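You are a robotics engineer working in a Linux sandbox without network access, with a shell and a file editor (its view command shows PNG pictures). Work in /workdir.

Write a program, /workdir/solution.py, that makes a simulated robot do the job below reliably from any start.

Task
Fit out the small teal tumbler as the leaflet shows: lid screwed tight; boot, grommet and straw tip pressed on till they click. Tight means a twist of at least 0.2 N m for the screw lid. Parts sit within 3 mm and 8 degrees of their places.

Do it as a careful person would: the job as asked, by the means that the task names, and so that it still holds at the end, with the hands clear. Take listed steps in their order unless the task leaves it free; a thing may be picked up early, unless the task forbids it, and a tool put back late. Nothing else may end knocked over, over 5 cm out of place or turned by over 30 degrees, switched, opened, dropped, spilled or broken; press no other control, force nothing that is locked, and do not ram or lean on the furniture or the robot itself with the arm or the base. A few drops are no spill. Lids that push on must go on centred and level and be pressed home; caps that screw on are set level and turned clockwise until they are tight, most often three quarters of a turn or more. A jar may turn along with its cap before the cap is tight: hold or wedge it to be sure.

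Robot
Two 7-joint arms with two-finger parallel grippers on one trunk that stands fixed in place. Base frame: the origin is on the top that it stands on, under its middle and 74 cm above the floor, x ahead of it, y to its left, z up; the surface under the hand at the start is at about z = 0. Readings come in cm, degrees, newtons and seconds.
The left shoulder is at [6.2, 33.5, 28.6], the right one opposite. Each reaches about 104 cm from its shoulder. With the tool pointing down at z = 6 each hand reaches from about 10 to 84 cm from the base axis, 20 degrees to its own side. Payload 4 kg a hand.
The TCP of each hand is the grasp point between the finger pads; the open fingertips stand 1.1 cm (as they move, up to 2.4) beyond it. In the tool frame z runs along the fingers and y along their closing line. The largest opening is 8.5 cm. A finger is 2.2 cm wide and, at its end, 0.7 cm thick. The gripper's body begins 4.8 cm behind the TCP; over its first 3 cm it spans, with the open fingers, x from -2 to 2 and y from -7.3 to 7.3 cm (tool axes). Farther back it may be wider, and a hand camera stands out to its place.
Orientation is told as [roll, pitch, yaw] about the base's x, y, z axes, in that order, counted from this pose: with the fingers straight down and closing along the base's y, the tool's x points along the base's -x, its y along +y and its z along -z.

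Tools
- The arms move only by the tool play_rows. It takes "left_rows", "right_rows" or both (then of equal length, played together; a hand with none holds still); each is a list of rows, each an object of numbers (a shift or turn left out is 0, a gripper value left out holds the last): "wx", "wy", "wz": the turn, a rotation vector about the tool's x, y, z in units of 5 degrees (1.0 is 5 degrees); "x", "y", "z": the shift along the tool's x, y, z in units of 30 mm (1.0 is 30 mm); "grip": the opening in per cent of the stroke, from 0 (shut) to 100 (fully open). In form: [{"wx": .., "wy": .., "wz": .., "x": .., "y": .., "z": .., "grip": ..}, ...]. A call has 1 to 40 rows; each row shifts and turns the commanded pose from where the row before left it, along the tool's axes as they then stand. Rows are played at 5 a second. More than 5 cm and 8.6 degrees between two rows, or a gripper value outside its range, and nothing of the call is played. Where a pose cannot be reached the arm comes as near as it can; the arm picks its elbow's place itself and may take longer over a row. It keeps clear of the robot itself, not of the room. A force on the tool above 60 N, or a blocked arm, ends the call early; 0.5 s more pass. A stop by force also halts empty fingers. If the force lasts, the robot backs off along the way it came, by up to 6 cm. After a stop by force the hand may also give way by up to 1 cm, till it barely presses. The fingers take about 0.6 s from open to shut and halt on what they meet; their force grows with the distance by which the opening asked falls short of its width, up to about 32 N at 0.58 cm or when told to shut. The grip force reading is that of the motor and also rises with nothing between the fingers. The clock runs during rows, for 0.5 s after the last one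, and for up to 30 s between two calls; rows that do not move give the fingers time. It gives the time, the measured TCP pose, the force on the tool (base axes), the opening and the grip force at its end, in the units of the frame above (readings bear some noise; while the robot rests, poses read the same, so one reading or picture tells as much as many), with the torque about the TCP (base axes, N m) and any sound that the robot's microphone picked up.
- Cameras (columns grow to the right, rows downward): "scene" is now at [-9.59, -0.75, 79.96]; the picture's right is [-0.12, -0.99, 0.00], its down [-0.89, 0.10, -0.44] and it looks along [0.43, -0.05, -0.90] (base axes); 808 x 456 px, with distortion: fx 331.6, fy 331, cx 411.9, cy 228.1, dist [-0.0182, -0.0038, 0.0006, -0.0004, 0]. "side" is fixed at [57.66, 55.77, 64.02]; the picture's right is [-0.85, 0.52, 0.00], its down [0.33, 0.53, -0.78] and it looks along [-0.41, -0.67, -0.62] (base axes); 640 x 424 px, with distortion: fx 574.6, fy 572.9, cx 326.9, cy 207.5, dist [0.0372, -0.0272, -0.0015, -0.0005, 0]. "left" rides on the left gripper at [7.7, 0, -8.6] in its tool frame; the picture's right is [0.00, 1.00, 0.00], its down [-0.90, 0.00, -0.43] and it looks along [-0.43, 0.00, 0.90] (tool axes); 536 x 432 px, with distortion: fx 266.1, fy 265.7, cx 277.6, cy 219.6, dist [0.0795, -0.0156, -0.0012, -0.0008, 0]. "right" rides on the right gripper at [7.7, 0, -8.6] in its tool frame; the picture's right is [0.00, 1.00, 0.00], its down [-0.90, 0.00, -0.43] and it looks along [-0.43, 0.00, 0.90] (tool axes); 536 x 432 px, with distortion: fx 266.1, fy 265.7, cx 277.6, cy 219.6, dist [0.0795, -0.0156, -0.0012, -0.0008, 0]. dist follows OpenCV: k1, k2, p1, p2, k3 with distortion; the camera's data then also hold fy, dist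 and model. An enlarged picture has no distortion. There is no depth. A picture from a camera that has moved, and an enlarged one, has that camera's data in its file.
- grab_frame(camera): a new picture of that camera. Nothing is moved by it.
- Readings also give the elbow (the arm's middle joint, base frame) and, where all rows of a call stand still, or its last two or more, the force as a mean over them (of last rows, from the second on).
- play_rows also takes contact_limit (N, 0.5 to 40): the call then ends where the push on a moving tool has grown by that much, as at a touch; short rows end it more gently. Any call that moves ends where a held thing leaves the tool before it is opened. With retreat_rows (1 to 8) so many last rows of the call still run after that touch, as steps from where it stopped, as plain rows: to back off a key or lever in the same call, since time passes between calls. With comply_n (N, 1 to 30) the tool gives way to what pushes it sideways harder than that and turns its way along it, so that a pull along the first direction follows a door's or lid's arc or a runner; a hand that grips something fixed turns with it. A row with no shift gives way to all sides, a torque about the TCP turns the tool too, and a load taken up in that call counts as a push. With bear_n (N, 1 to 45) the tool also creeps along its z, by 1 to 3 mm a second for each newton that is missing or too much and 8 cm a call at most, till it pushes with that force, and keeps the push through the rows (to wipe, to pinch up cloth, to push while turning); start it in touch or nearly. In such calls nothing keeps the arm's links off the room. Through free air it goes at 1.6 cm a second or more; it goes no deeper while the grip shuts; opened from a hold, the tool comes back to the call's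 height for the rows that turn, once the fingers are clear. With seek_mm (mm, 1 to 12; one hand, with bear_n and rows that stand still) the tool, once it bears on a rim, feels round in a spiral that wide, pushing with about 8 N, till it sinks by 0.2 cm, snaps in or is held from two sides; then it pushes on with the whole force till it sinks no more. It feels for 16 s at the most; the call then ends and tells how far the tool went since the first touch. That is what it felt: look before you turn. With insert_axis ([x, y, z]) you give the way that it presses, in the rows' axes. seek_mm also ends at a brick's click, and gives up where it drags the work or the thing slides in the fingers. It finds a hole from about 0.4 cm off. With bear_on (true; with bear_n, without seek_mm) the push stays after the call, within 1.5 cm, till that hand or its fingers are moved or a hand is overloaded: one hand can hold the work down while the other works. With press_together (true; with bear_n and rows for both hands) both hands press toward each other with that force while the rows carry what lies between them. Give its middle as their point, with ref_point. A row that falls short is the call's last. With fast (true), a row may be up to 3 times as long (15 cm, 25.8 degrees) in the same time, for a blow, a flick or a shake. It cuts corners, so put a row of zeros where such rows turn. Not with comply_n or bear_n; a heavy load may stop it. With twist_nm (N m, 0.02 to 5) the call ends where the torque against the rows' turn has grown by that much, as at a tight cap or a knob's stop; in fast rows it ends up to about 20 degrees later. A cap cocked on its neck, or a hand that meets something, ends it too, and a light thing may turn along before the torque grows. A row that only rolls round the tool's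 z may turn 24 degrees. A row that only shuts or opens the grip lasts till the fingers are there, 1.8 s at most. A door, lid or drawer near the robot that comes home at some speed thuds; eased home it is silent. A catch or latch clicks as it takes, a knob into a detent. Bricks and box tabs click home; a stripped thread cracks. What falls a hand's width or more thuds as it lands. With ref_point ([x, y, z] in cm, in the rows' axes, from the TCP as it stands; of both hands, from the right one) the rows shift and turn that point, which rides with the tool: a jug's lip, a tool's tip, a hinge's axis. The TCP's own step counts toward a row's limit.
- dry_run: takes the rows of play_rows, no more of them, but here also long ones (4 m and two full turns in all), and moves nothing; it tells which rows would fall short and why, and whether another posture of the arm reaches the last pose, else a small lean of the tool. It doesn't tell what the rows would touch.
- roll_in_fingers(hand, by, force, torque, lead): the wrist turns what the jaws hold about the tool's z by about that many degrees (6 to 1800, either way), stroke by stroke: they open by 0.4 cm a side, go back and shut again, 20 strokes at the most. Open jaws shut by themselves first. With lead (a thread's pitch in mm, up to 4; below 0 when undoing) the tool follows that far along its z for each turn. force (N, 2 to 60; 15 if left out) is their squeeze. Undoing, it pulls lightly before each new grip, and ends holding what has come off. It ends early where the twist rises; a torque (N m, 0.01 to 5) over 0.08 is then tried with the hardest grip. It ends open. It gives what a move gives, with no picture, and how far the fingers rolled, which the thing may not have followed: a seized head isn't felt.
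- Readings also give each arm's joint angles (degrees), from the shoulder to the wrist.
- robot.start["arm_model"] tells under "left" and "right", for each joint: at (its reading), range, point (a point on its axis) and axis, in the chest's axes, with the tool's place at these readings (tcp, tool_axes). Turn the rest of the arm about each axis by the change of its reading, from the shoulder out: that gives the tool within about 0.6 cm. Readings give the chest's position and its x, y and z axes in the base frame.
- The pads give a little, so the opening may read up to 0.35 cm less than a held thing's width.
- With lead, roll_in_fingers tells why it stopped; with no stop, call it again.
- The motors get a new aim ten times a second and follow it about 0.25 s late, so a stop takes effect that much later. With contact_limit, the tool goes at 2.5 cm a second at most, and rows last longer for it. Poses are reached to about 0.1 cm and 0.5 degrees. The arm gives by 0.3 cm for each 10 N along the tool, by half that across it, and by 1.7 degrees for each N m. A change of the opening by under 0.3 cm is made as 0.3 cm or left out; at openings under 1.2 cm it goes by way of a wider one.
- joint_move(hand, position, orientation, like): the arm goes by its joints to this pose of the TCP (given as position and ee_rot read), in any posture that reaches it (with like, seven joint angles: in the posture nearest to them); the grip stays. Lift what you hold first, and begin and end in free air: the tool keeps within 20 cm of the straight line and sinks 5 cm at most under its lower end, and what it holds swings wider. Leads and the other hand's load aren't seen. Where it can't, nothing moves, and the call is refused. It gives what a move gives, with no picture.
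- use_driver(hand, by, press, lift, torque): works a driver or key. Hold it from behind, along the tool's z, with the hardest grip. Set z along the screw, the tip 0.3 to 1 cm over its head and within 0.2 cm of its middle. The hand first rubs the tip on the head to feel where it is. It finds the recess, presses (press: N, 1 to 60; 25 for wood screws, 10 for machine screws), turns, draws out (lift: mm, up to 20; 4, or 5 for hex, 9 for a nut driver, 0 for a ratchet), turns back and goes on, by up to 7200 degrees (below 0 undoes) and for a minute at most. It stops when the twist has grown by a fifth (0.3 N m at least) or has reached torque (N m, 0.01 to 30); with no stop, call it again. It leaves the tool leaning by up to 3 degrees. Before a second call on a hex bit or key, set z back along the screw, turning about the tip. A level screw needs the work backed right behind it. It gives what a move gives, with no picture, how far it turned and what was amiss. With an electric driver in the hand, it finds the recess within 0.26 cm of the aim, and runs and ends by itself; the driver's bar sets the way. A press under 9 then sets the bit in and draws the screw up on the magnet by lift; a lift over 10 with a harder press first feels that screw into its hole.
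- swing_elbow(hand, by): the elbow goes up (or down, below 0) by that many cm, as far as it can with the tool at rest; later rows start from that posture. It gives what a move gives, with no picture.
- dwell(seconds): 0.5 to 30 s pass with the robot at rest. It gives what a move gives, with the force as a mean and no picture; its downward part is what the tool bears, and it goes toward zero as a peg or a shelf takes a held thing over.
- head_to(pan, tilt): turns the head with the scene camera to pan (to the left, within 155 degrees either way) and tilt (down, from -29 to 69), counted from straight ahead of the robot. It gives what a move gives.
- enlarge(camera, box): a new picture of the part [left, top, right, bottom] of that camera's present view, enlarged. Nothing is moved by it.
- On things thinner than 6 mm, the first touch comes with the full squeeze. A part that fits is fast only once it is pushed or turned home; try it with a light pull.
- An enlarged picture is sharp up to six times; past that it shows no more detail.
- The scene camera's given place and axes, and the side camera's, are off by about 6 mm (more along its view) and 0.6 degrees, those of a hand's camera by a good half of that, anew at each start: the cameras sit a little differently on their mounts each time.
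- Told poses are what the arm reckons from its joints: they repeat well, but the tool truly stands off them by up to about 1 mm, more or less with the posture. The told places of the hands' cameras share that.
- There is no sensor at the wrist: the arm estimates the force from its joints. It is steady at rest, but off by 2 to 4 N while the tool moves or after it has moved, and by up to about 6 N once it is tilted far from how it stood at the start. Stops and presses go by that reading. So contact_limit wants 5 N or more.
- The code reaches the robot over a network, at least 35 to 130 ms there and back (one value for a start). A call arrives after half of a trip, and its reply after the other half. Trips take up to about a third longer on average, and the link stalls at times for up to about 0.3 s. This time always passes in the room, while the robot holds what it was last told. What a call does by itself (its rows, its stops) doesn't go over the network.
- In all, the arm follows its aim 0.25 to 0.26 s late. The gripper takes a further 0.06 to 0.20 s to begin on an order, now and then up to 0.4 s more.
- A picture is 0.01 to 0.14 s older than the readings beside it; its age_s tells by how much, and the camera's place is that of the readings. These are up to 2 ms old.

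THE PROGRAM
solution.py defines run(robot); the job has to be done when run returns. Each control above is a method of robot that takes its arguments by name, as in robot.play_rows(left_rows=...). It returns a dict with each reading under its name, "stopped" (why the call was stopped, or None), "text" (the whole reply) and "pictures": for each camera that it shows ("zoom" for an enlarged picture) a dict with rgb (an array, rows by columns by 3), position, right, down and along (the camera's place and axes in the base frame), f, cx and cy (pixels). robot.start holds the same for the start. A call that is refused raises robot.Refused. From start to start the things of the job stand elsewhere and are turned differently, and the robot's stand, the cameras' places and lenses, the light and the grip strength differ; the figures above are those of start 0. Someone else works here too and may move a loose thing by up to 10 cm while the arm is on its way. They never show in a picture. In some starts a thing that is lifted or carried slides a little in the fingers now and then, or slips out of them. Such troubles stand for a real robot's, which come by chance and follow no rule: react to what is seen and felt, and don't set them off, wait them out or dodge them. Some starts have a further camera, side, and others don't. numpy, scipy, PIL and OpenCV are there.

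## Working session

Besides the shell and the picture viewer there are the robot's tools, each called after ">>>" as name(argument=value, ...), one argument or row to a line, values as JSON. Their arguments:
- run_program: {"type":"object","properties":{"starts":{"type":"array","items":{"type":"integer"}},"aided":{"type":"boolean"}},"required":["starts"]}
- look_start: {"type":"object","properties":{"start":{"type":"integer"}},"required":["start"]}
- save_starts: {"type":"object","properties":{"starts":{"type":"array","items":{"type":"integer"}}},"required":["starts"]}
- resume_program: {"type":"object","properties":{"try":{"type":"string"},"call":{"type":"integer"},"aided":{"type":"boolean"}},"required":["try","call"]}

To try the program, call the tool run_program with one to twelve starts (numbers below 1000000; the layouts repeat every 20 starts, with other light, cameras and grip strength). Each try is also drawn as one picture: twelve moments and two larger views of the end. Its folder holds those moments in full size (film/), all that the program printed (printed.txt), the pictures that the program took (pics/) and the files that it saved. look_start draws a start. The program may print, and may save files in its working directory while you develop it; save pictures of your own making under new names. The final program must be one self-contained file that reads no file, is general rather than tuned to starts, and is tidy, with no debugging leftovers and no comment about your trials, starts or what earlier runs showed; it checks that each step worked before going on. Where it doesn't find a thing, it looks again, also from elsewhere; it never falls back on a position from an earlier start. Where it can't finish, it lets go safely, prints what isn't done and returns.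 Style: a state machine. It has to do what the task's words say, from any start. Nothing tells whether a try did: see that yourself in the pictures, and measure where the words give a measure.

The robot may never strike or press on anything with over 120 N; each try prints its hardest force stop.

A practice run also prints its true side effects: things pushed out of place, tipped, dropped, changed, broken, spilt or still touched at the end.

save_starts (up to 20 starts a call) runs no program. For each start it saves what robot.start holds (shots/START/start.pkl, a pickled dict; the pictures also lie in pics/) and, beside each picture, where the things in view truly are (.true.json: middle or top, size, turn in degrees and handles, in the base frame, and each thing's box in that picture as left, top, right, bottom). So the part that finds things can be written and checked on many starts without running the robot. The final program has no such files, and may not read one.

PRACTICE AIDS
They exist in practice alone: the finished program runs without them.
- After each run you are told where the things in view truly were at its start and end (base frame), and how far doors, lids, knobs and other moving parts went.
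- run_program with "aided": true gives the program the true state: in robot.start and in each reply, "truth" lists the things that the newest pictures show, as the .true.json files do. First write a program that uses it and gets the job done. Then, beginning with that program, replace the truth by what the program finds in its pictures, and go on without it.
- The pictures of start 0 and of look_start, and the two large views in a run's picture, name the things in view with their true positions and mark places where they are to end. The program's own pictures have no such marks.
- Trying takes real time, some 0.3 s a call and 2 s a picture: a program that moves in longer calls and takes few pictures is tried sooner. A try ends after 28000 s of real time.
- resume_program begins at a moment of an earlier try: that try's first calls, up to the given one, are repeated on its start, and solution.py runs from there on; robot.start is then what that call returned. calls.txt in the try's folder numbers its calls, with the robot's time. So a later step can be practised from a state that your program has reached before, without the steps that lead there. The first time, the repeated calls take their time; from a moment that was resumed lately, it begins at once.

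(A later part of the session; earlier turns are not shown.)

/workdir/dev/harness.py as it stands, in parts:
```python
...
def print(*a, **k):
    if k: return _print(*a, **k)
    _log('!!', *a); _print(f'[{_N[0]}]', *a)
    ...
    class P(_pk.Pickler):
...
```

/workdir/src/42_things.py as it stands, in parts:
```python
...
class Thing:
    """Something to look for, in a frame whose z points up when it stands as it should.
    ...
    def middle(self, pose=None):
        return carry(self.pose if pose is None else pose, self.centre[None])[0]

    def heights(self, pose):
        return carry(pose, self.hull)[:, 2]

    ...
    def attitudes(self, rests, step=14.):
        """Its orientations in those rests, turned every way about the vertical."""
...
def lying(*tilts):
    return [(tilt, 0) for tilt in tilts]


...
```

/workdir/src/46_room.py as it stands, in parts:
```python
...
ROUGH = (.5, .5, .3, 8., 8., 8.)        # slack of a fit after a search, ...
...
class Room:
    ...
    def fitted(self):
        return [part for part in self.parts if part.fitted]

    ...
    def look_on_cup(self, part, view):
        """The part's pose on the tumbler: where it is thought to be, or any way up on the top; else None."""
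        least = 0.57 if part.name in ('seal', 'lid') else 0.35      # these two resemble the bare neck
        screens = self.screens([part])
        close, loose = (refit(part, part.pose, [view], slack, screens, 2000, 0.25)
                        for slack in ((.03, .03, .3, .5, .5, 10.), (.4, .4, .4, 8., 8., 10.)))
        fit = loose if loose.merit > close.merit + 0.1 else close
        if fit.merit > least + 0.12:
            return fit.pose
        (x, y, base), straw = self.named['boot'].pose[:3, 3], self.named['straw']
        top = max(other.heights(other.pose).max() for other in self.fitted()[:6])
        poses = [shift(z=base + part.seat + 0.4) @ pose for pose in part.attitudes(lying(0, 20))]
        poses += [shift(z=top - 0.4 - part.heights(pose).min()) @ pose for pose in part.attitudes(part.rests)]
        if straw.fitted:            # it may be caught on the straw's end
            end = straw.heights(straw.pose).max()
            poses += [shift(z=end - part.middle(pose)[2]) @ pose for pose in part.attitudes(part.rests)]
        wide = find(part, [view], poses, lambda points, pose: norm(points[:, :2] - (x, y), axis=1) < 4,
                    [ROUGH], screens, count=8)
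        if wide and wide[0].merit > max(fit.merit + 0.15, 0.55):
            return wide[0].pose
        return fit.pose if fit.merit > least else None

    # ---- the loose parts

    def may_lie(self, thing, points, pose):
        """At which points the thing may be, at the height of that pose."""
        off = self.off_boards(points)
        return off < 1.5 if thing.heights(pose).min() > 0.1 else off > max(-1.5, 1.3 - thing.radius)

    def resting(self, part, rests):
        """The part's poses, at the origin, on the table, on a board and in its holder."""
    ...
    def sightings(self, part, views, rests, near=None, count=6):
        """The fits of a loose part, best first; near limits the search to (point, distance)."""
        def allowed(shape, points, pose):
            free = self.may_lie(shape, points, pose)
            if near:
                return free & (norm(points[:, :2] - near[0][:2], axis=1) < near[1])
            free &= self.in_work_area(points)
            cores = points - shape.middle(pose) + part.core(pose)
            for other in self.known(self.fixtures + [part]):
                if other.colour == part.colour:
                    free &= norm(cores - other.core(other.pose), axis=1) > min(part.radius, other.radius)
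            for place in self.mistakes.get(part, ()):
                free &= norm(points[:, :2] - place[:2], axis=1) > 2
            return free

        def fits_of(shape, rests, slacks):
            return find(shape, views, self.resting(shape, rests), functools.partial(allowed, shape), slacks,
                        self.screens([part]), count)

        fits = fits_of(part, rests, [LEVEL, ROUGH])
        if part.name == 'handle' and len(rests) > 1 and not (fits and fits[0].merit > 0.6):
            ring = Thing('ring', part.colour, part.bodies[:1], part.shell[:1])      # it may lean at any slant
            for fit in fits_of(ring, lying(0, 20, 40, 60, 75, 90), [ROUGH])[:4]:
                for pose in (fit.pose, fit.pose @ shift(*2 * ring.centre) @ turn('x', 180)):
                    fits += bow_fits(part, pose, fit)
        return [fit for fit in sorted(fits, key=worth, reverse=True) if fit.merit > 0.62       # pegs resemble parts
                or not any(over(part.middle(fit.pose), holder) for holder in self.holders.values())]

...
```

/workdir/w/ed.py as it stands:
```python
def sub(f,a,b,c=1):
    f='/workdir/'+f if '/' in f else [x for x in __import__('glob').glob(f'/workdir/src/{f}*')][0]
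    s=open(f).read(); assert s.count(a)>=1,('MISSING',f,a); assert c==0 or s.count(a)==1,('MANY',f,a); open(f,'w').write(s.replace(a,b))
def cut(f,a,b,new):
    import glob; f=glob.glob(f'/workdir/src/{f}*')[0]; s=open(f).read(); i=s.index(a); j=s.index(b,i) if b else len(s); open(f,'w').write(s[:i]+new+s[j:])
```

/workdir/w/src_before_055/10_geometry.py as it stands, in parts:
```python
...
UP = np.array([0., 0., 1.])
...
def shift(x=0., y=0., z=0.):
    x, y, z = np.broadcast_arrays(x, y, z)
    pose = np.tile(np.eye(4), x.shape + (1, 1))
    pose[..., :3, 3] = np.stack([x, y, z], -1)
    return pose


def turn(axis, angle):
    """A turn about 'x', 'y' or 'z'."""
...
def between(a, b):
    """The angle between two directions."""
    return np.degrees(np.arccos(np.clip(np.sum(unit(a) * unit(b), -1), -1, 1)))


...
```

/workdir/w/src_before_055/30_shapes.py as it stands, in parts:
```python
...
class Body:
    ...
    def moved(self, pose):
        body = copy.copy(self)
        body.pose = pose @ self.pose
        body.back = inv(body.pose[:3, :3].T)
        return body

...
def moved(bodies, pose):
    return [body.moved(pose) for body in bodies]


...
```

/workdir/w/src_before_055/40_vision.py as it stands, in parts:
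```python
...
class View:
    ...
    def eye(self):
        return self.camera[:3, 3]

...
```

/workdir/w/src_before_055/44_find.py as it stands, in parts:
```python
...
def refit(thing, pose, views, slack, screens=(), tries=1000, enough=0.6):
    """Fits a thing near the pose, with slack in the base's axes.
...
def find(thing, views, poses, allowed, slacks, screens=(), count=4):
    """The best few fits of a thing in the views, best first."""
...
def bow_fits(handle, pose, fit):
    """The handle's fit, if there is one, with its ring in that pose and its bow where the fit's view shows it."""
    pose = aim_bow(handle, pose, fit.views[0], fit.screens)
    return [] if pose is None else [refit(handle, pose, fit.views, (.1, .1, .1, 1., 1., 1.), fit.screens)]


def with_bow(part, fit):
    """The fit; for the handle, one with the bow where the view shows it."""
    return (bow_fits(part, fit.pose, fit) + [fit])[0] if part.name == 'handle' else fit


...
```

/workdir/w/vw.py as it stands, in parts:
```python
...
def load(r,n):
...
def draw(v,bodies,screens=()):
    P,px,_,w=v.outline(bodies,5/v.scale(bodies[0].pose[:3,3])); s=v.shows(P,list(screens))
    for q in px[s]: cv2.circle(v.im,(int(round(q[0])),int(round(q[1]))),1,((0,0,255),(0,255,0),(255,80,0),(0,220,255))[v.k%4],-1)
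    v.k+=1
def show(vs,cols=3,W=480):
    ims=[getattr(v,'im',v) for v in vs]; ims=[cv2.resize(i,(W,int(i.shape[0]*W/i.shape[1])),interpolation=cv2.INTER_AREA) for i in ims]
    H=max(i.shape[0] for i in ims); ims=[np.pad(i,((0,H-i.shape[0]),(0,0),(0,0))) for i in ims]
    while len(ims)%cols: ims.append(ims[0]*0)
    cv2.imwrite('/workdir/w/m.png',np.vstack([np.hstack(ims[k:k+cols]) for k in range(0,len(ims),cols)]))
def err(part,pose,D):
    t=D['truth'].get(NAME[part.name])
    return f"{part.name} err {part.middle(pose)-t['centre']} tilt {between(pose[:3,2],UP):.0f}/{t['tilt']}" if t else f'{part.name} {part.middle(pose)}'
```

View /workdir/w/a.png

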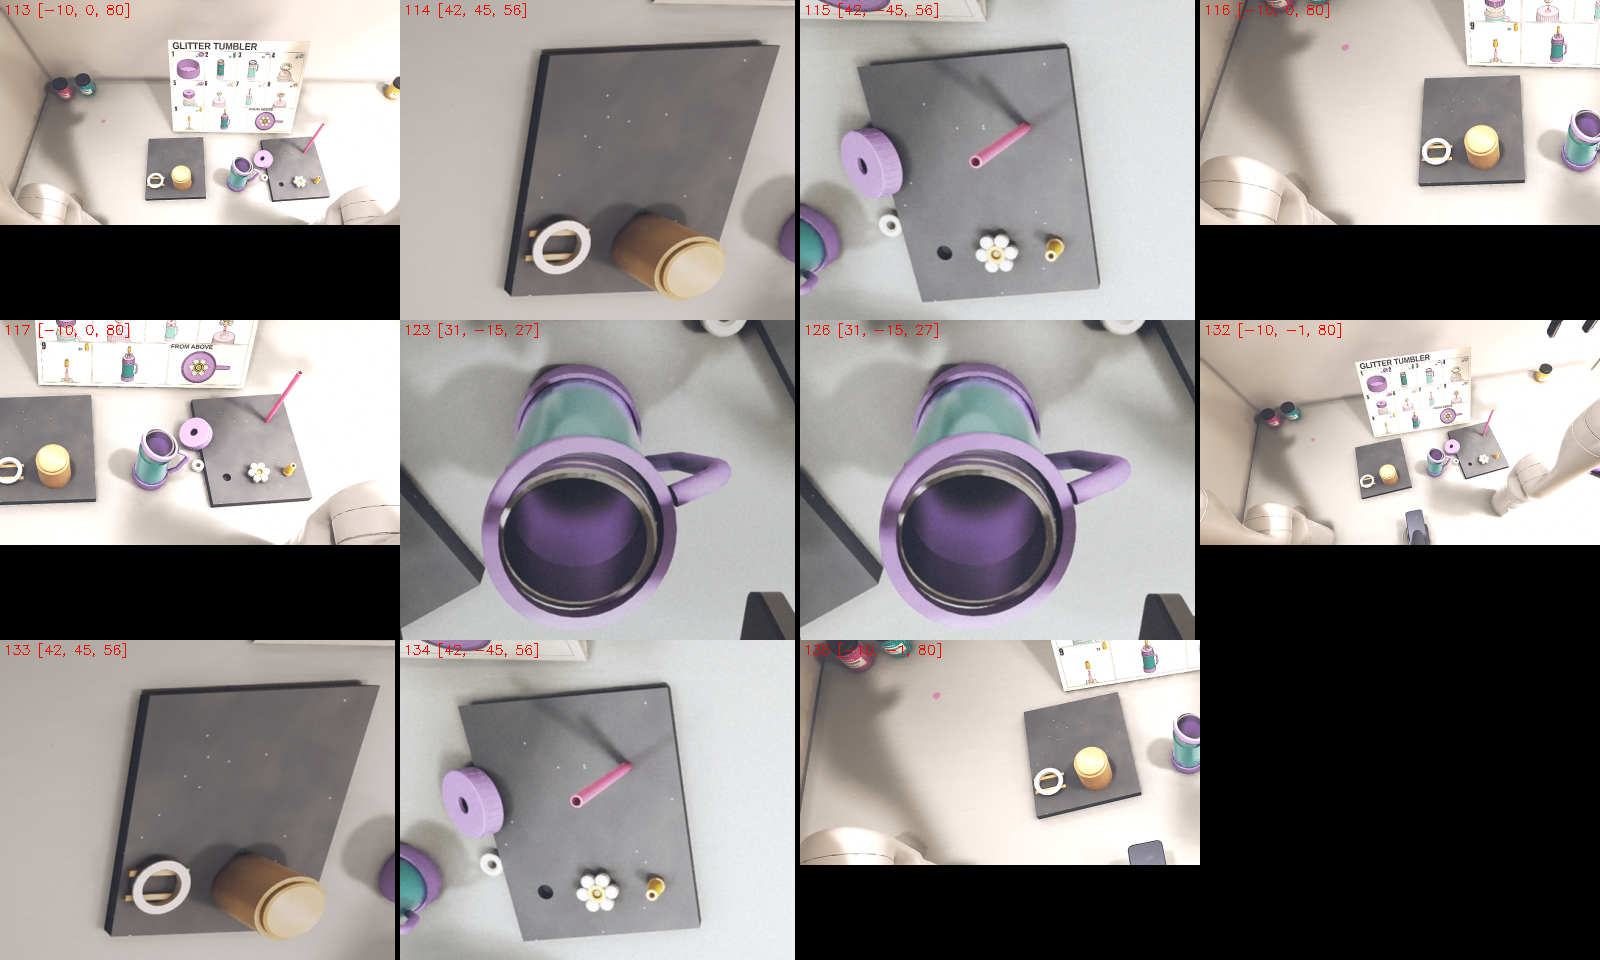

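```bash
cd /workdir && cat > w/e40.py <<'E'
exec(open('w/vw.py').read())
import time
vs=[]
for n in (123,126,301):
    try: v,room,D=load('058_start644',n)
    except Exception as e: print(n,e); continue
    h=room.named['handle']; print(n,D['truth'].get('ring handle'), h.pose[:3,3])
    screens=room.screens([h]); x,y,base=room.named['boot'].pose[:3,3]
    ring=Thing('ring',h.colour,h.bodies[:1],h.shell[:1])
    t=time.time()
    poses=[shift(z=base+z-ring.middle(p)[2])@p for z in (12.,12.8,13.6) for p in ring.attitudes(lying(0,12,24,36))]
    fits=find(ring,[v],poses,lambda P,pose: norm(P[:,:2]-(x,y),axis=1)<4,[ROUGH],screens,count=8)
    for f in fits: print(round(f.merit,2),round(f.shown,2),ring.middle(f.pose),between(f.pose[:3,2],UP).round())
    out=[]
    for fit in fits[:3]:
        for pose in (fit.pose, fit.pose @ shift(*2 * ring.centre) @ turn('x', 180)):
            out+=bow_fits(h,pose,fit)
    out.sort(key=worth,reverse=True)
    for f in out: print('  ',round(f.merit,2),err(h,f.pose,D))
    print(time.time()-t)
    draw(v,moved(ring.bodies,fits[0].pose),screens)
    if out: draw(v,moved(h.bodies,out[0].pose),screens)
    vs.append(v)
show(vs,3,560)
E
python3 w/e40.py; cat src/40_vision.py
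```

```text
123 {'name': 'ring handle', 'centre': [23.6, -11.5, 9.7], 'size': [9.1, 6.2, 6.6], 'yaw': -104.0, 'tilt': 21, 'foot_top_z': [4.7, 14.7], 'n': 123} [ 24.39 -10.86  11.1 ]
0.66 1.0 [ 24.39 -11.1   12.99] 21.0
0.56 0.97 [ 24.38 -11.18  13.15] 18.0
0.54 0.69 [ 24.11 -11.01  12.05] 14.0
0.49 0.58 [ 24.09 -11.    12.01] 14.0
0.48 0.52 [ 23.93 -10.99  11.72] 39.0
0.4 0.49 [ 24.15 -10.59  11.66] 30.0
0.36 0.44 [ 24.02 -10.56  11.54] 18.0
0.35 0.55 [ 24.19 -11.03  11.92] 11.0
   0.66 handle err [0.11 0.09 0.13] tilt 21/21
4.457706689834595
126 {'name': 'ring handle', 'centre': [23.6, -11.5, 9.7], 'size': [9.1, 6.2, 6.6], 'yaw': -104.0, 'tilt': 21, 'foot_top_z': [4.7, 14.7], 'n': 126} [ 24.25 -10.79  11.1 ]
0.55 0.92 [ 24.38 -11.06  12.76] 15.0
0.52 0.96 [ 24.41 -11.21  13.26] 27.0
0.5 1.0 [ 24.42 -11.14  13.18] 9.0
0.56 0.66 [ 24.16 -11.01  12.13] 11.0
0.44 0.71 [ 24.6  -11.05  12.9 ] 55.0
0.47 0.59 [ 24.15 -11.01  12.  ] 7.0
0.37 0.84 [ 24.51 -10.99  12.96] 38.0
0.2 0.43 [ 24.21 -10.49  11.78] 36.0
   0.72 handle err [0.18 0.15 0.16] tilt 21/21
4.690009832382202
301 {'name': 'ring handle', 'centre': [23.6, -11.5, 9.7], 'size': [9.1, 6.2, 6.6], 'yaw': -104.0, 'tilt': 21, 'foot_top_z': [4.7, 14.7], 'n': 301} [ 24.19 -10.87  11.1 ]
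0.68 0.92 [ 24.47 -11.07  13.02] 21.0
0.69 0.92 [ 24.46 -11.07  13.  ] 21.0
0.59 0.62 [ 24.37 -10.99  12.13] 17.0
0.44 0.96 [ 24.52 -11.11  13.26] 11.0
0.46 0.65 [ 24.03 -10.67  12.07] 36.0
0.36 0.88 [ 24.21 -10.65  13.02] 3.0
0.34 0.96 [ 24.71 -11.11  13.24] 34.0
0.3 0.99 [ 25.07 -10.68  13.35] 27.0
   0.68 handle err [0.2  0.13 0.16] tilt 21/21
   0.68 handle err [0.19 0.12 0.16] tilt 21/21
4.704402923583984
# --------------------------------------------------------------------------- seeing

BINS = 12       # of the edges' directions
HUES = {'purple': (43., 45., 0.06), 'teal': (148., 36., 0.15), 'pink': (0., 36., 0.12),     # hue, its play, and ...
        'yellow': (-80., 36., 0.15), 'wood': (-58., 36., 0.08)}                             # ... the least saturation


def tints(rgb):
    """The chroma (as complex numbers) and the brightness of a picture, on a log scale."""
    r, g, b = np.moveaxis(np.log(cv2.GaussianBlur(np.asarray(rgb, np.float32), (0, 0), 1.) + 12), -1, 0)
    return (r - g) / 1.414 + 1j * (2 * b - r - g) / 2.449, (r + g + b) / 3


def colour_cast(rgb):
    """The chroma of grey in a picture that shows mostly the table."""
    chroma, light = tints(rgb)
    chroma = chroma[light > np.percentile(light, 40)]
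    return np.median(chroma.real) + 1j * np.median(chroma.imag)


def sector(normals):
    """The bins of edges with these normals."""
    return np.round(azimuth(normals) / 180 * BINS).astype(int) % BINS


def told_camera(picture):
    camera = shift(*picture['position'])
    camera[:3, :3] = np.column_stack([picture[axis] for axis in ('right', 'down', 'along')])
    return camera


class View:
    """An enlarged picture with its camera's pose, its edges and its colours."""

    def __init__(self, picture, camera, cast=0., screens=()):
        self.rgb = np.asarray(picture['rgb'], np.float32)
        self.camera = camera
        self.focal, self.middle = picture['f'], np.array([picture['cx'], picture['cy']])
        self.size = np.array(self.rgb.shape[1::-1])
        self.screens = list(screens)        # bodies that stand in the way
        chroma, light = tints(self.rgb)
        self.chroma, self.light = chroma - cast, light - np.percentile(light, 80)
        self._find_edges()

    @property
    def eye(self):
        return self.camera[:3, 3]

    def _find_edges(self):
        smooth = cv2.GaussianBlur(np.log(self.rgb + 40), (0, 0), 1.2)
        gx, gy = (cv2.Sobel(smooth, -1, dx, 1 - dx) / 8 for dx in (1, 0))
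        xx, yy, xy = (cv2.GaussianBlur((a * b).mean(2), (0, 0), 0.7)
                      for a, b in ((gx, gx), (gy, gy), (gx, gy)))
        strength = np.sqrt((xx + yy + np.hypot(xx - yy, 2 * xy)) / 2)
        angle = np.arctan2(2 * xy, xx - yy) / 2
        v, u = np.indices(angle.shape, np.float32)
        before, after = (cv2.remap(strength, u + k * np.cos(angle), v + k * np.sin(angle),
                                   cv2.INTER_LINEAR, borderMode=cv2.BORDER_REPLICATE) for k in (-1, 1))
        crest = (strength >= before) & (strength > after)
        crest &= strength > max(3.2 * np.median(strength), 0.005)
        _, label, stats, _ = cv2.connectedComponentsWithStats(crest.astype(np.uint8))
        crest &= stats[label, cv2.CC_STAT_AREA] >= 10
        crest[:2, :2] = True
        offset = ((before - after) / np.minimum(before - 2 * strength + after, -1e-9) / 2)[crest].clip(-1, 1)
        across = np.column_stack([np.cos(angle[crest]), np.sin(angle[crest])])
        self.edge_pixels = np.column_stack([u[crest], v[crest]]) + offset[:, None] * across
        self.edge_tree = cKDTree(self._keys(self.edge_pixels, across))
        blank = np.ones((BINS,) + crest.shape, np.uint8)
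        blank[:, crest] = np.abs(wrap(angle[crest] / np.pi * BINS - np.arange(BINS)[:, None], BINS)) > 1.1
        self.edge_distance = np.stack([cv2.distanceTransform(layer, cv2.DIST_L2, 3) for layer in blank])

    @staticmethod
    def _keys(pixels, across):
        double = 2 * np.arctan2(across[:, 1], across[:, 0])
        return np.column_stack([pixels, 4 * np.cos(double), 4 * np.sin(double)])

    def project(self, points):
        local = (points - self.eye) @ self.camera[:3, :3]
        return self.middle + self.focal * local[..., :2] / np.maximum(local[..., 2:], 1e-3)

    def rays(self, pixels):
        slopes = (np.asarray(pixels, float) - self.middle) / self.focal
        return np.concatenate([slopes, np.ones_like(slopes[..., :1])], -1) @ self.camera[:3, :3].T

    def at_height(self, pixels, z):
        rays = self.rays(pixels)
        return self.eye + rays * (z - self.eye[2]) / rays[..., 2:]

    def scale(self, point):
        """Pixels for each cm at that point."""
        return self.focal / max((point - self.eye) @ self.camera[:3, 2], 1.)

    def inside(self, pixels):
        return np.all((pixels > 3) & (pixels < self.size - 4), -1)

    def likeness(self, colour):
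        """How much each pixel looks like that colour, from 0 to 1."""
        if colour == 'dark':
            return np.clip(-self.light / 0.3, 0, 1)
        if colour == 'white':
            return np.clip(self.light / 0.3 + 2.4, 0, 1) * np.clip(3 - np.abs(self.chroma) / 0.06, 0, 1)
        hue, play, least = HUES[colour]
        chroma = self.chroma * np.exp(-1j * np.radians(hue))
        return np.clip((chroma.real - np.abs(chroma.imag) / np.tan(np.radians(play))) / least, 0, 1)

    def outline(self, bodies, spacing):
        """The edges that the bodies turn to the camera: points, pixels, the pixels' normals, weights."""
        rows = np.concatenate([body.outline(self.eye, spacing) for body in bodies])
        rows = rows[in_sight(rows[:, :3] + 0.02 * rows[:, 6:9], self.eye, bodies)]
        pixels = self.project(rows[:, :3])
        along = unit(self.project(rows[:, :3] + 0.01 * rows[:, 3:6]) - pixels)
        return rows[:, :3], pixels, along[:, ::-1] * [1, -1], rows[:, 9]

    def shows(self, points, screens):
        seen = self.inside(self.project(points))
        seen[seen] = in_sight(points[seen] + 0.05 * unit(self.eye - points[seen]), self.eye, self.screens + screens)
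        return seen

    def flow(self, points, axes):
        """How the points' pixels move with a small shift and turn about the given axes."""
        lever = points - axes[:3, 3]
        moves = [np.broadcast_to(a, points.shape) for a in axes[:3, :3].T]
        moves += [np.cross(a, lever) for a in axes[:3, :3].T]
        here = self.project(points)
        return np.stack([(self.project(points + 1e-3 * m) - here) / 1e-3 for m in moves], -1)

    def lookup(self, image, pixels, *layer):
        u, v = ((pixels[..., k] + 0.5).clip(0, self.size[k] - 1).astype(int) for k in (0, 1))
        return image[(*layer, v, u)]


class Fit:
    """Fits the pose of bodies (a list, or a list for each view) to the edges in some views.

    The pose may leave its first guess by shifts along, and turns about, the given axes;
    slack holds the likely size of each (three in cm, three in degrees)."""

    def __init__(self, bodies, guess, views, axes, slack, screens=()):
        self.bodies, self.guess, self.views, self.axes = bodies, guess, views, axes
        self.screens = list(screens)
        self.slack = np.maximum(np.r_[slack[:3], np.radians(slack[3:])], 1e-5)
        self.step = np.zeros(6)
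        self.score = 0.         # the share of the visible outline that lies on edges
        self.shown = 0.         # the share of the outline that is visible
        self.support = 0        # how much of the pictures' edges it explains

    @property
    def pose(self):
        return self.axes @ nudge(self.step) @ inv(self.axes) @ self.guess

    def bodies_in(self, view):
        return moved(self.bodies[view] if isinstance(self.bodies, dict) else self.bodies, self.pose)

    def _outlines(self, spacing):
        axes = self.axes @ shift(*self.step[:3])
        outlines, self.shown = [], 0.
        for view in self.views:
            outline = view.outline(self.bodies_in(view), spacing / view.scale(axes[:3, 3]))
            seen = view.shows(outline[0], self.screens)
            if seen.any():
                points, pixels, across, weight = (values[seen] for values in outline)
                rarity = (np.bincount(sector(across))[sector(across)] + 4.) ** -0.75    # short edges count, too
                outlines.append((view, pixels, across, weight * rarity / rarity.mean(), view.flow(points, axes)))
                self.shown = max(self.shown, seen.mean())
        return outlines

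    def search(self, tries=3000):
        """Looks for the best pose anywhere within the slack, from coarse to fine."""
        chance = np.random.default_rng(0)
        outlines = self._outlines(7.)
        if not outlines:
            return self
        reach = np.sqrt(np.mean(np.concatenate([np.sum(o[4] ** 2, 1) for o in outlines]), 0))
        blur = np.clip(np.max(reach * self.slack) / 9, 2.5, 9.)
        steps = chance.uniform(-2, 2, (tries, 6)) * self.slack - self.step
        steps[0] = 0
        while True:
            score = 0
            for view, pixels, across, weight, flow in outlines:
                some = np.argsort(chance.random(len(weight)) / weight)[:160]
                distance = view.lookup(view.edge_distance, pixels[some] + np.tensordot(steps, flow[some], (1, 2)),
                                       sector(across[some]))
                score = score + np.average(np.exp(-0.5 * (distance / blur) ** 2), 1, weight[some]) / len(outlines)
            score -= 0.004 * np.sum(((self.step + steps) / self.slack) ** 2, 1)
            best = steps[np.argsort(-score)[:40]]
            if blur < 1.3:
                self.step = self.step + best[0]
                return self
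            spread = np.minimum(blur / np.maximum(reach, 1e-6), self.slack / 2)
            steps = np.concatenate([best, (best[:, None] + chance.normal(size=(40, 20, 6)) * spread).reshape(-1, 6)])
            blur *= 0.7

    def polish(self):
        """Draws the outline onto the nearest edges, and scores how much of it lies on one."""
        for tolerance in (3., 2., 1.2):
            outlines = self._outlines(5.)
            if not outlines:
                return self
            change = np.zeros(6)
            for _ in range(4):
                normal, pull = np.diag(self.slack ** -2), -(self.step + change) / self.slack ** 2
                found = total = self.support = 0
                for view, pixels, across, weight, flow in outlines:
                    here = pixels + flow @ change
                    distance, index = view.edge_tree.query(view._keys(here, across))
                    miss = np.sum((view.edge_pixels[index] - here) * across, 1)
                    trust = weight * np.exp(-0.5 * (distance / (1.5 * tolerance)) ** 2 - 0.5 * (miss / tolerance) ** 2)
                    slope = np.einsum('ni,nij->nj', across, flow)
                    normal += slope.T @ (slope * trust[:, None]) / 4
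                    pull += slope.T @ (miss * trust) / 4
                    met = (distance < 3) & (np.abs(miss) < 1.8)
                    found, total = found + weight @ met, total + weight.sum()
                    self.support += len(np.unique(view.edge_pixels[index[met]] // 5 @ [1, 1000]))
                change += np.linalg.solve(normal, pull)
            self.step = self.step + change
        self.score = found / (total + 5)
        return self
```

View /workdir/w/m.png

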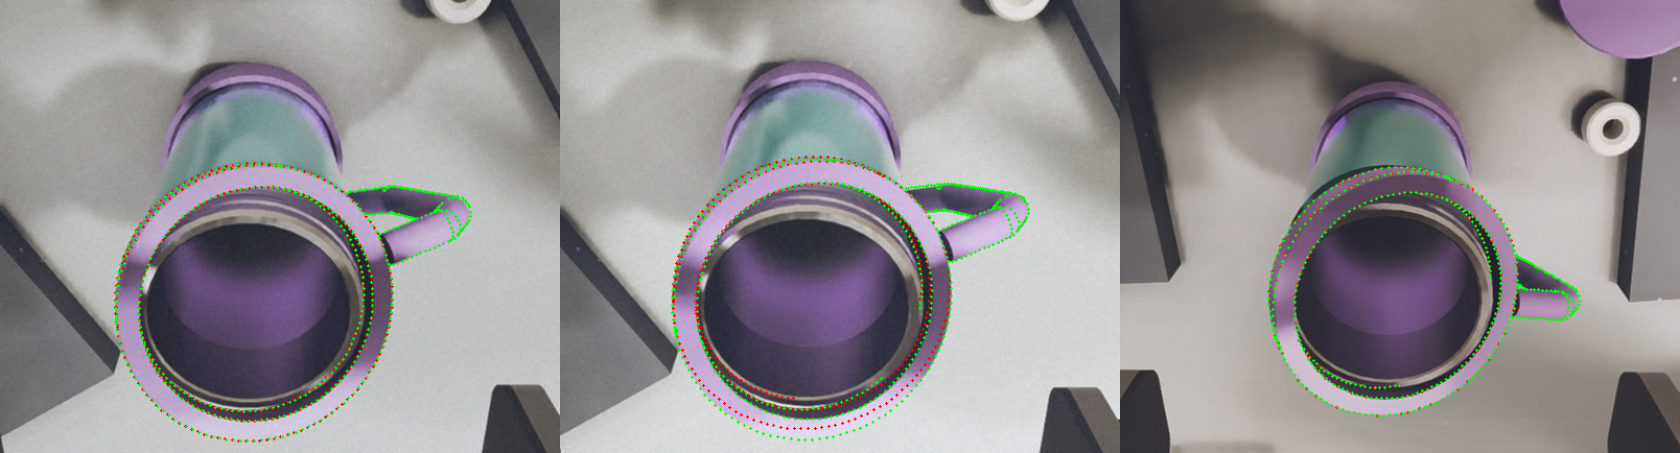

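```bash
cd /workdir && cp -r src w/src_before_059 && python3 - <<'E'
exec(open('w/ed.py').read())
sub('44','''def with_bow(part, fit):''','''def by_ring(handle, fits_of):
    """Fits of a handle that leans at any slant. fits_of(thing) finds its ring; the bow is then added."""
    ring = Thing('ring', handle.colour, handle.bodies[:1], handle.shell[:1], lying(0, 20, 40, 60, 75, 90))
    ways_up = np.eye(4), shift(*2 * ring.centre) @ turn('x', 180)
    return [whole for fit in fits_of(ring)[:4] for way in ways_up for whole in bow_fits(handle, fit.pose @ way, fit)]


def with_bow(part, fit):''')
sub('46','''            ring = Thing('ring', part.colour, part.bodies[:1], part.shell[:1])      # it may lean at any slant
            for fit in fits_of(ring, lying(0, 20, 40, 60, 75, 90), [ROUGH])[:4]:
                for pose in (fit.pose, fit.pose @ shift(*2 * ring.centre) @ turn('x', 180)):
                    fits += bow_fits(part, pose, fit)
''','''            fits += by_ring(part, lambda ring: fits_of(ring, ring.rests, [ROUGH]))
''')
cut('46','''        (x, y, base), straw = self.named['boot']''','''    # ---- the loose parts''','''        strays = self.strays(part, part.seat, view, screens)
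        if part.name == 'handle':
            strays += by_ring(part, lambda ring: self.strays(ring, part.seat + 0.7, view, screens))
        stray = max(strays, key=worth, default=None)
        if stray and stray.merit > max(fit.merit + 0.15, 0.55):
            return stray.pose
        return fit.pose if fit.merit > least else None

    def strays(self, thing, seat, view, screens):
        """The fits of a thing that hangs askew over its seat, lies on the tumbler's top or is caught on the straw."""
        (x, y, base), straw = self.named['boot'].pose[:3, 3], self.named['straw']
        top = max(part.heights(part.pose).max() for part in self.fitted()[:6])
        poses = [shift(z=base + seat + 0.4) @ pose for pose in thing.attitudes(lying(0, 20))]
        for pose in thing.attitudes(thing.rests):
            poses.append(shift(z=top - 0.4 - thing.heights(pose).min()) @ pose)
            if straw.fitted:
                poses.append(shift(z=straw.heights(straw.pose).max() - thing.middle(pose)[2]) @ pose)
        return find(thing, [view], poses, lambda points, pose: norm(points[:, :2] - (x, y), axis=1) < 4,
                    [ROUGH], screens, count=8)

''')
E
cat > w/e41.py <<'E'
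exec(open('w/vw.py').read())
import time
for n in (123,126,301):
    v,room,D=load('058_start644',n); h=room.named['handle']; t=time.time()
    p=room.look_on_cup(h,v); print(n, None if p is None else err(h,p,D), time.time()-t)
E
python3 w/e41.py; cat build.sh; ls runs/058_start644/state_01[0-2]*; cat dev/drop.py; sed -n 1,200p dev/harness.py
```

```text
123 handle err [0.11 0.09 0.13] tilt 21/21 10.668118476867676
126 None 10.290941715240479
301 handle err [0.19 0.13 0.16] tilt 21/21 9.33896017074585
#!/bin/bash
# build.sh [dev [RUN:CALL|- [stop expression] [extra file]]]
cd /workdir; cat src/*.py > solution.py
if [ "$1" = dev ]; then
  cat dev/harness.py >> solution.py
  if [ -n "$2" ] && [ "$2" != - ]; then
    f=$(ls -t runs/${2%:*}*/state_$(printf %04d ${2#*:})_*.pkl | head -1); echo $f
    python3 -c "import zlib,base64,sys; print('\n_RESUME =',base64.b64encode(zlib.compress(open('$f','rb').read())))" >> solution.py
  fi
  [ -n "$3" ] && printf '\n_STOP = """%s"""\n' "$3" >> solution.py
  [ -n "$4" ] && cat "$4" >> solution.py
fi
python3 -m py_compile solution.py && wc -l solution.py
runs/058_start644/state_0104_recover.pkl
runs/058_start644/state_0107_survey.pkl
runs/058_start644/state_0117_check.pkl
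runs/058_start644/state_0117_next.pkl
runs/058_start644/state_0123_check.pkl
runs/058_start644/state_0126_survey.pkl

# ---- dev only: forced drops
import random as _rd
_R = _rd.Random(); _DROP = {}; _DROPPED = []
_PARTS = ['boot', 'tumbler', 'handle', 'seal', 'lid', 'grommet', 'straw', 'daisy', 'tip']
for _n in _R.sample(_CHOICE, _COUNT): _DROP[_n] = _R.choice([1, 2, 2, 3, 3, 4, 5])
_call2 = Link.call
def _c2(self, control, **kw):
    r = _call2(self, control, **kw); job = _J[0]
    arm = next((a for a in job.arms if a.part and a.part.name in _DROP), None)
    rows = arm and kw.get(arm.side + '_rows')
    if arm and job.state.name in ('PICK', 'LINE_UP') and (kw.get('hand') == arm.side or rows and 'grip' not in rows[0]):
        name = arm.part.name; _DROP[name] -= 1
        if _DROP[name] <= 0:
            del _DROP[name]; print('FORCED DROP', name, arm.pose[:3, 3])
            _call2(self, 'play_rows', **{arm.side + '_rows': [{'grip': min(100., (arm.opening + 1.0) / STROKE * 100)}, {'x': 0.}, {'x': 0.}]})
            r = _call2(self, 'play_rows', **{arm.side + '_rows': [{'grip': 0.}]}); r['stopped'] = 'the held thing left the tool (forced)'
    return r
Link.call = _c2


# ======================================================================= dev harness
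import time as _time, traceback as _tb, sys as _sys, pickle as _pk, zlib as _z
np.set_printoptions(precision=2, suppress=True, linewidth=220)
_LOG = open('log.txt', 'w'); _T = {}; _J = []; _N = [0]; _LAST = {}
_NAME = dict(boot='silicone boot', tumbler='small teal tumbler', handle='ring handle', seal='seal ring', lid='screw lid', grommet='straw grommet', straw='drinking straw', daisy='daisy topper', tip='straw tip')
def _log(*a): print(*a, file=_LOG, flush=True)
_print = print
def print(*a, **k):
    if k: return _print(*a, **k)
    _log('!!', *a); _print(f'[{_N[0]}]', *a)
def _tr():
    names = dict.fromkeys([_NAME[_J[0].part.name], 'small teal tumbler'])
    return ' '.join(f"T{_T[n]['centre']}/{_T[n]['tilt']}" for n in names if n in _T and _T[n]['n'] == _N[0])
_RESUME = None; _STOP = None
def _table(job): return [job, job.link, job.room, *job.arms, *job.room.fixtures, *job.room.parts]
def _snap(job, name):
    objs = _table(job); ids = {id(o): k for k, o in enumerate(objs)}
    ids.update({id(g): ('g', i, k) for i, p in enumerate(job.room.parts) for k, g in enumerate(p.grasps)})
    class P(_pk.Pickler):
        def persistent_id(self, o):
            if isinstance(o, type) and globals().get(o.__name__) is o and o is not SimpleNamespace: return ('c', o.__name__)
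            if isinstance(o, State): return ('s', o.name)
            return ids.get(id(o))
    def dyn(o):
        if isinstance(o, Thing): return {k: v for k, v in vars(o).items() if k in ('pose', 'fitted', 'foot')}
        if o is job.link: return dict(clicks=o.clicks, readings={k: v for k, v in o.readings.items() if k != 'pictures'})
        return {k: v for k, v in vars(o).items() if not (o is job.room and k in ('parts', 'named', 'boards', 'post', 'leaflet', 'fixtures'))}
    with open(f'state_{_N[0]:04d}_{name}.pkl', 'wb') as f: P(f).dump((_N[0], [dyn(o) for o in objs]))
def _restore(job, blob):
    import io; objs = _table(job)
    class U(_pk.Unpickler):
        def persistent_load(self, k):
            if isinstance(k, int): return objs[k]
            return globals()[k[1]] if k[0] == 'c' else State[k[1]] if k[0] == 's' else job.room.parts[k[1]].grasps[min(k[2], len(job.room.parts[k[1]].grasps) - 1)]
    _N[0], ds = U(io.BytesIO(blob)).load()
    for o, d in zip(objs, ds): vars(o).update(d)
_call = Link.call
def _c(self, control, **kw):
    try: r = _call(self, control, **kw)
    except Trouble: _log('   REFUSED', control, {k: np.round(v, 1).tolist() if k in ('position', 'orientation', 'like') else v for k, v in kw.items()}, [a.joints for a in _J[0].arms]); raise
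    _N[0] += 1; _LAST['r'] = r
    for t in r.get('truth') or []:
        o = _T.get(t['name'])
        if o and t['name'] in _NAME.values() and norm(np.subtract(o['centre'], t['centre'])) > 1 and _J[0].part.name not in [k for k, v in _NAME.items() if v == t['name']]:
            _log('   MOVED', t['name'], o['centre'], t['centre'], t['tilt'])
        _T[t['name']] = dict(t, n=_N[0])
    h = kw.get('hand') or ('left' if 'left_rows' in kw else 'right' if 'right_rows' in kw else None)
    ex = [l for l in r['text'].split('\n') if l and not l.startswith(('time', 'left_', 'right_', 'chest', 'head pan', 'left joints', 'right joints', 'stopped'))]
    if h:
        o = {k: v for k, v in kw.items() if 'rows' not in k and k not in ('hand', 'position', 'orientation', 'like')}
        rows = kw.get(h + '_rows'); g = f"grip{rows[0]['grip']*.085:.1f}" if rows and 'grip' in rows[0] else f'n{len(rows)}' if rows else 'joint'
        _log(f"  {_N[0]} {h[0]} {g} t={r['time']} p={r[h+'_position']} r={r[h+'_ee_rot']} F={r[h+'_force']} Mz={r[h+'_moment'][2]} w={r[h+'_opening']} {_tr()} {o or ''} {r['stopped'] or ''}", *ex)
    else: _log(f"  {_N[0]} {control} {kw.get('camera','')} {kw.get('box','')}")
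    return r
Link.call = _c
def _err(part, pose):
    t = _T.get(_NAME[part.name])
    if not t or pose is None: return f'{part.name}: ' + ('none' if pose is None else f'{part.middle(pose)} tilt {between(pose[:3,2],UP):.0f}')
    return f"{part.name} at {part.middle(pose)} err {part.middle(pose)-t['centre']} tilt {between(pose[:3,2],UP):.1f}/{t['tilt']} age {_N[0]-t['n']}"
_pol = Fit.polish; _FITS = []
def _p(self):
    _pol(self); f = _sys._getframe(1); name = f.f_code.co_name
    if name == 'refit': f = f.f_back; name = f.f_code.co_name + ':' + _sys._getframe(1).f_locals['thing'].name
    if not name.startswith(('<list', '<genexpr>:x', 'find', 'see_handle', 'aim_bow')): _log(f'     fit {name} score {self.score:.2f} shown {self.shown:.2f} step {self.step[:3]} {np.degrees(self.step[3:])}'); _draw(self, name)
    return self
Fit.polish = _p
def _draw(fit, name):
    for v in fit.views:
        if not hasattr(v, 'im'): v.im = v.rgb.astype(np.uint8)[..., ::-1].copy(); v.k = 0
        P, px, _, w = v.outline(fit.bodies_in(v), 5 / v.scale(fit.axes[:3, 3])); s = v.shows(P, fit.screens)
        for q in px[s]: cv2.circle(v.im, (int(round(q[0])), int(round(q[1]))), 1, ((0, 0, 255), (0, 255, 0), (255, 80, 0), (0, 220, 255))[v.k % 4], -1)
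        v.k += 1; cv2.imwrite(f'fit_{v.n:04d}.jpg', v.im)
_look = Camera.look
def _l(self, *a, **k):
    v = _look(self, *a, **k); v.n = _N[0]
    _pk.dump(dict(camera=v.camera, cast=self.cast, f=v.focal, middle=v.middle, truth=dict(_T), fitted=[p.name for p in _J[0].room.fitted()], rgb=None, tools={a.side: (a.pose, a.opening, a.hold if a.part else None) for a in _J[0].arms},
                  poses={t.name + str(i) * (t.name == 'board'): t.pose for i, t in enumerate(_J[0].room.fixtures + _J[0].room.parts)}), open(f'view_{v.n:04d}.pkl', 'wb'))
    return v
Camera.look = _l
_lf = Room.look_for
def _f(self, part, views, *a, **k):
    f = _lf(self, part, views, *a, **k); _log('     look_for', f'{f.merit:.2f} ' + _err(part, f.pose) if f else part.name + ' nothing')
    if f: _draw(f, '')
    return f
Room.look_for = _f
def _wrap(name):
    f = getattr(Job, name)
    def g(self, *a):
        if _STOP and eval(_STOP): return State.END
        t = _time.process_time(); _log(f'== {name} {self.part.name} [{_N[0]}]')
        if not a: _snap(self, name)
        try: return f(self, *a)
        finally:
            arm = self.arm; _log(f'   after {name} cpu {_time.process_time()-t:.1f}:', _err(self.part, arm.pose @ arm.hold if arm.part else self.part.pose))
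    setattr(Job, name, g)
for _s in State:
    if _s is not State.END: _wrap(_s.name.lower())
_sp = Job.see_place
def _spl(self, *a):
    _sp(self, *a); arm = self.arm; top = self.room.fitted()[-1]
    _log('     held', _err(self.part, arm.pose @ arm.hold), '| top', _err(top, top.pose))
Job.see_place = _spl
_cm = Job.complain
def _cmp(self, t):
    if isinstance(t, ValueError): _log(_tb.format_exc())
    _cm(self, t)
Job.complain = _cmp
_lc = Room.look_on_cup
def _loc(self, part, view):
    p = _lc(self, part, view); _log('     look_on_cup', _err(part, p)); return p
Room.look_on_cup = _loc
def run(robot):
    job = Job(robot); _J.append(job)
    if _RESUME: _restore(job, _z.decompress(__import__('base64').b64decode(_RESUME)))
    try: job.run()
    except Exception: _log(_tb.format_exc()); _print(_tb.format_exc()[-600:])
    _print(f'cpu {_time.process_time():.0f}')
_so = allot
def allot(choices):
    r = _so(choices)
    for part, f in r: _log('     survey', f'{f.merit:.2f} ' + _err(part, f.pose)); _draw(f, '')
    return r
```

```bash
cd /workdir && cat > w/e41.py <<'E'
exec(open('w/vw.py').read())
import time
for n in (123,126,301):
    v,room,D=load('058_start644',n); h=room.named['handle']; t=time.time(); scr=room.screens([h])
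    def f(ring):
        fs=room.strays(ring,h.seat+0.7,v,scr)
        for x in fs[:6]: print('   ',round(x.merit,2),round(x.shown,2),ring.middle(x.pose),between(x.pose[:3,2],UP).round())
        return fs
    for x in by_ring(h,f): print(n,round(x.merit,2),err(h,x.pose,D))
E
python3 w/e41.py
```

```text
    0.66 1.0 [ 24.39 -11.1   12.99] 21.0
    0.47 0.7 [ 24.36 -11.05  12.55] 5.0
    0.34 1.0 [ 24.79 -11.67  14.24] 13.0
    0.32 0.95 [ 24.48 -11.25  13.6 ] 13.0
    0.3 0.98 [ 25.05 -11.16  13.55] 17.0
    0.22 1.0 [ 26.27 -12.71  15.01] 52.0
123 0.66 handle err [0.11 0.09 0.13] tilt 21/21
    0.51 0.99 [ 24.49 -11.26  13.51] 20.0
    0.47 0.71 [ 24.37 -11.05  12.62] 3.0
    0.35 0.98 [ 24.59 -11.33  13.9 ] 15.0
    0.33 1.0 [ 24.5  -11.25  13.98] 10.0
    0.31 1.0 [ 24.66 -11.55  14.23] 10.0
    0.27 0.91 [ 24.8  -11.46  14.63] 37.0
    0.67 0.92 [ 24.46 -11.07  13.01] 21.0
    0.62 0.76 [ 24.37 -11.06  12.49] 15.0
    0.45 0.57 [ 24.35 -11.03  11.89] 19.0
    0.35 0.98 [ 25.05 -11.28  13.93] 22.0
    0.42 0.68 [ 24.34 -10.99  12.09] 16.0
    0.29 1.0 [ 24.94 -10.73  13.49] 14.0
301 0.68 handle err [0.19 0.13 0.16] tilt 21/21
```

```bash
cd /workdir && python3 - <<'E'
exec(open('w/ed.py').read())
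sub('46',"poses = [shift(z=base + seat + 0.4) @ pose for pose in thing.attitudes(lying(0, 20))]","poses = [shift(z=base + seat + lift) @ pose for lift in (0.4, 1.4) for pose in thing.attitudes(lying(0, 20))]")
sub('46',"self.strays(ring, part.seat + 0.7, view, screens)","self.strays(ring, part.seat, view, screens)")
E
sed -i 's/h.seat+0.7/h.seat/' w/e41.py; python3 w/e41.py; grep -l "look_on_cup" runs/05*/log.txt | wc -l; grep -h "look_on_cup" runs/0[45]*/log.txt | awk '{print $2}' | sort | uniq -c
```

```text
    0.66 1.0 [ 24.39 -11.1   12.99] 21.0
    0.58 0.95 [ 24.36 -11.08  12.8 ] 15.0
    0.45 0.58 [ 23.84 -10.52  12.  ] 12.0
    0.34 1.0 [ 24.79 -11.67  14.24] 13.0
    0.32 0.95 [ 24.48 -11.25  13.6 ] 13.0
    0.3 0.98 [ 25.05 -11.16  13.55] 17.0
123 0.66 handle err [0.11 0.09 0.13] tilt 21/21
    0.51 0.99 [ 24.49 -11.26  13.51] 20.0
    0.52 0.86 [ 24.4  -11.08  12.97] 22.0
    0.45 0.85 [ 24.37 -11.07  12.94] 4.0
    0.35 0.98 [ 24.59 -11.33  13.9 ] 15.0
    0.33 1.0 [ 24.5  -11.25  13.98] 10.0
    0.39 0.41 [ 23.78 -10.98  11.34] 19.0
    0.68 0.92 [ 24.46 -11.07  13.01] 21.0
    0.67 0.92 [ 24.47 -11.07  13.01] 21.0
    0.35 0.98 [ 25.05 -11.28  13.93] 22.0
    0.39 0.72 [ 24.26 -10.87  12.32] 6.0
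    0.38 0.78 [ 24.43 -10.94  12.55] 24.0
    0.37 0.5 [ 23.4  -10.65  11.54] 15.0
301 0.68 handle err [0.2  0.13 0.16] tilt 21/21
301 0.68 handle err [0.2  0.13 0.16] tilt 21/21
47
     88 daisy
     42 daisy:
     16 grommet
     10 grommet:
     76 handle
     32 handle:
    155 lid
      2 lid:
     80 seal
      2 seal:
     89 straw
      4 straw:
      2 tip
      6 tip:
      4 tumbler
```

```bash
cd /workdir && cat > w/e42.py <<'E'
exec(open('w/vw.py').read())
import time
vs=[]
for n in (126,):
    v,room,D=load('058_start644',n); h=room.named['handle']; t=time.time(); scr=room.screens([h])
    ring = Thing('ring', h.colour, h.bodies[:1], h.shell[:1], lying(0, 20, 40, 60, 75, 90))
    for x in room.strays(ring,h.seat,v,scr)[:4]:
        y=refit(ring,x.pose,[v],(.3,.3,.4,6.,6.,6.),scr,2000)
        print(round(x.merit,2),ring.middle(x.pose),x.pose[:3,2],'->',round(y.merit,2),ring.middle(y.pose),y.pose[:3,2],[ (round(f.merit,2),err(h,f.pose,D)) for f in bow_fits(h,y.pose,y)])
E
python3 w/e42.py
```

```text
0.51 [ 24.49 -11.26  13.51] [ 0.17 -0.3   0.94] -> 0.73 [ 24.38 -11.09  12.98] [ 0.12 -0.33  0.94] [(np.float64(0.73), 'handle err [0.11 0.1  0.12] tilt 21/21')]
0.52 [ 24.4  -11.08  12.97] [-0.15 -0.35  0.93] -> 0.53 [ 24.4  -11.09  12.97] [-0.15 -0.35  0.93] []
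0.45 [ 24.37 -11.07  12.94] [-0.07  0.02  1.  ] -> 0.53 [ 24.36 -11.05  12.7 ] [-0.03 -0.09  1.  ] []
0.35 [ 24.59 -11.33  13.9 ] [0.25 0.06 0.97] -> 0.34 [ 24.58 -11.32  13.89] [0.25 0.06 0.97] []
```

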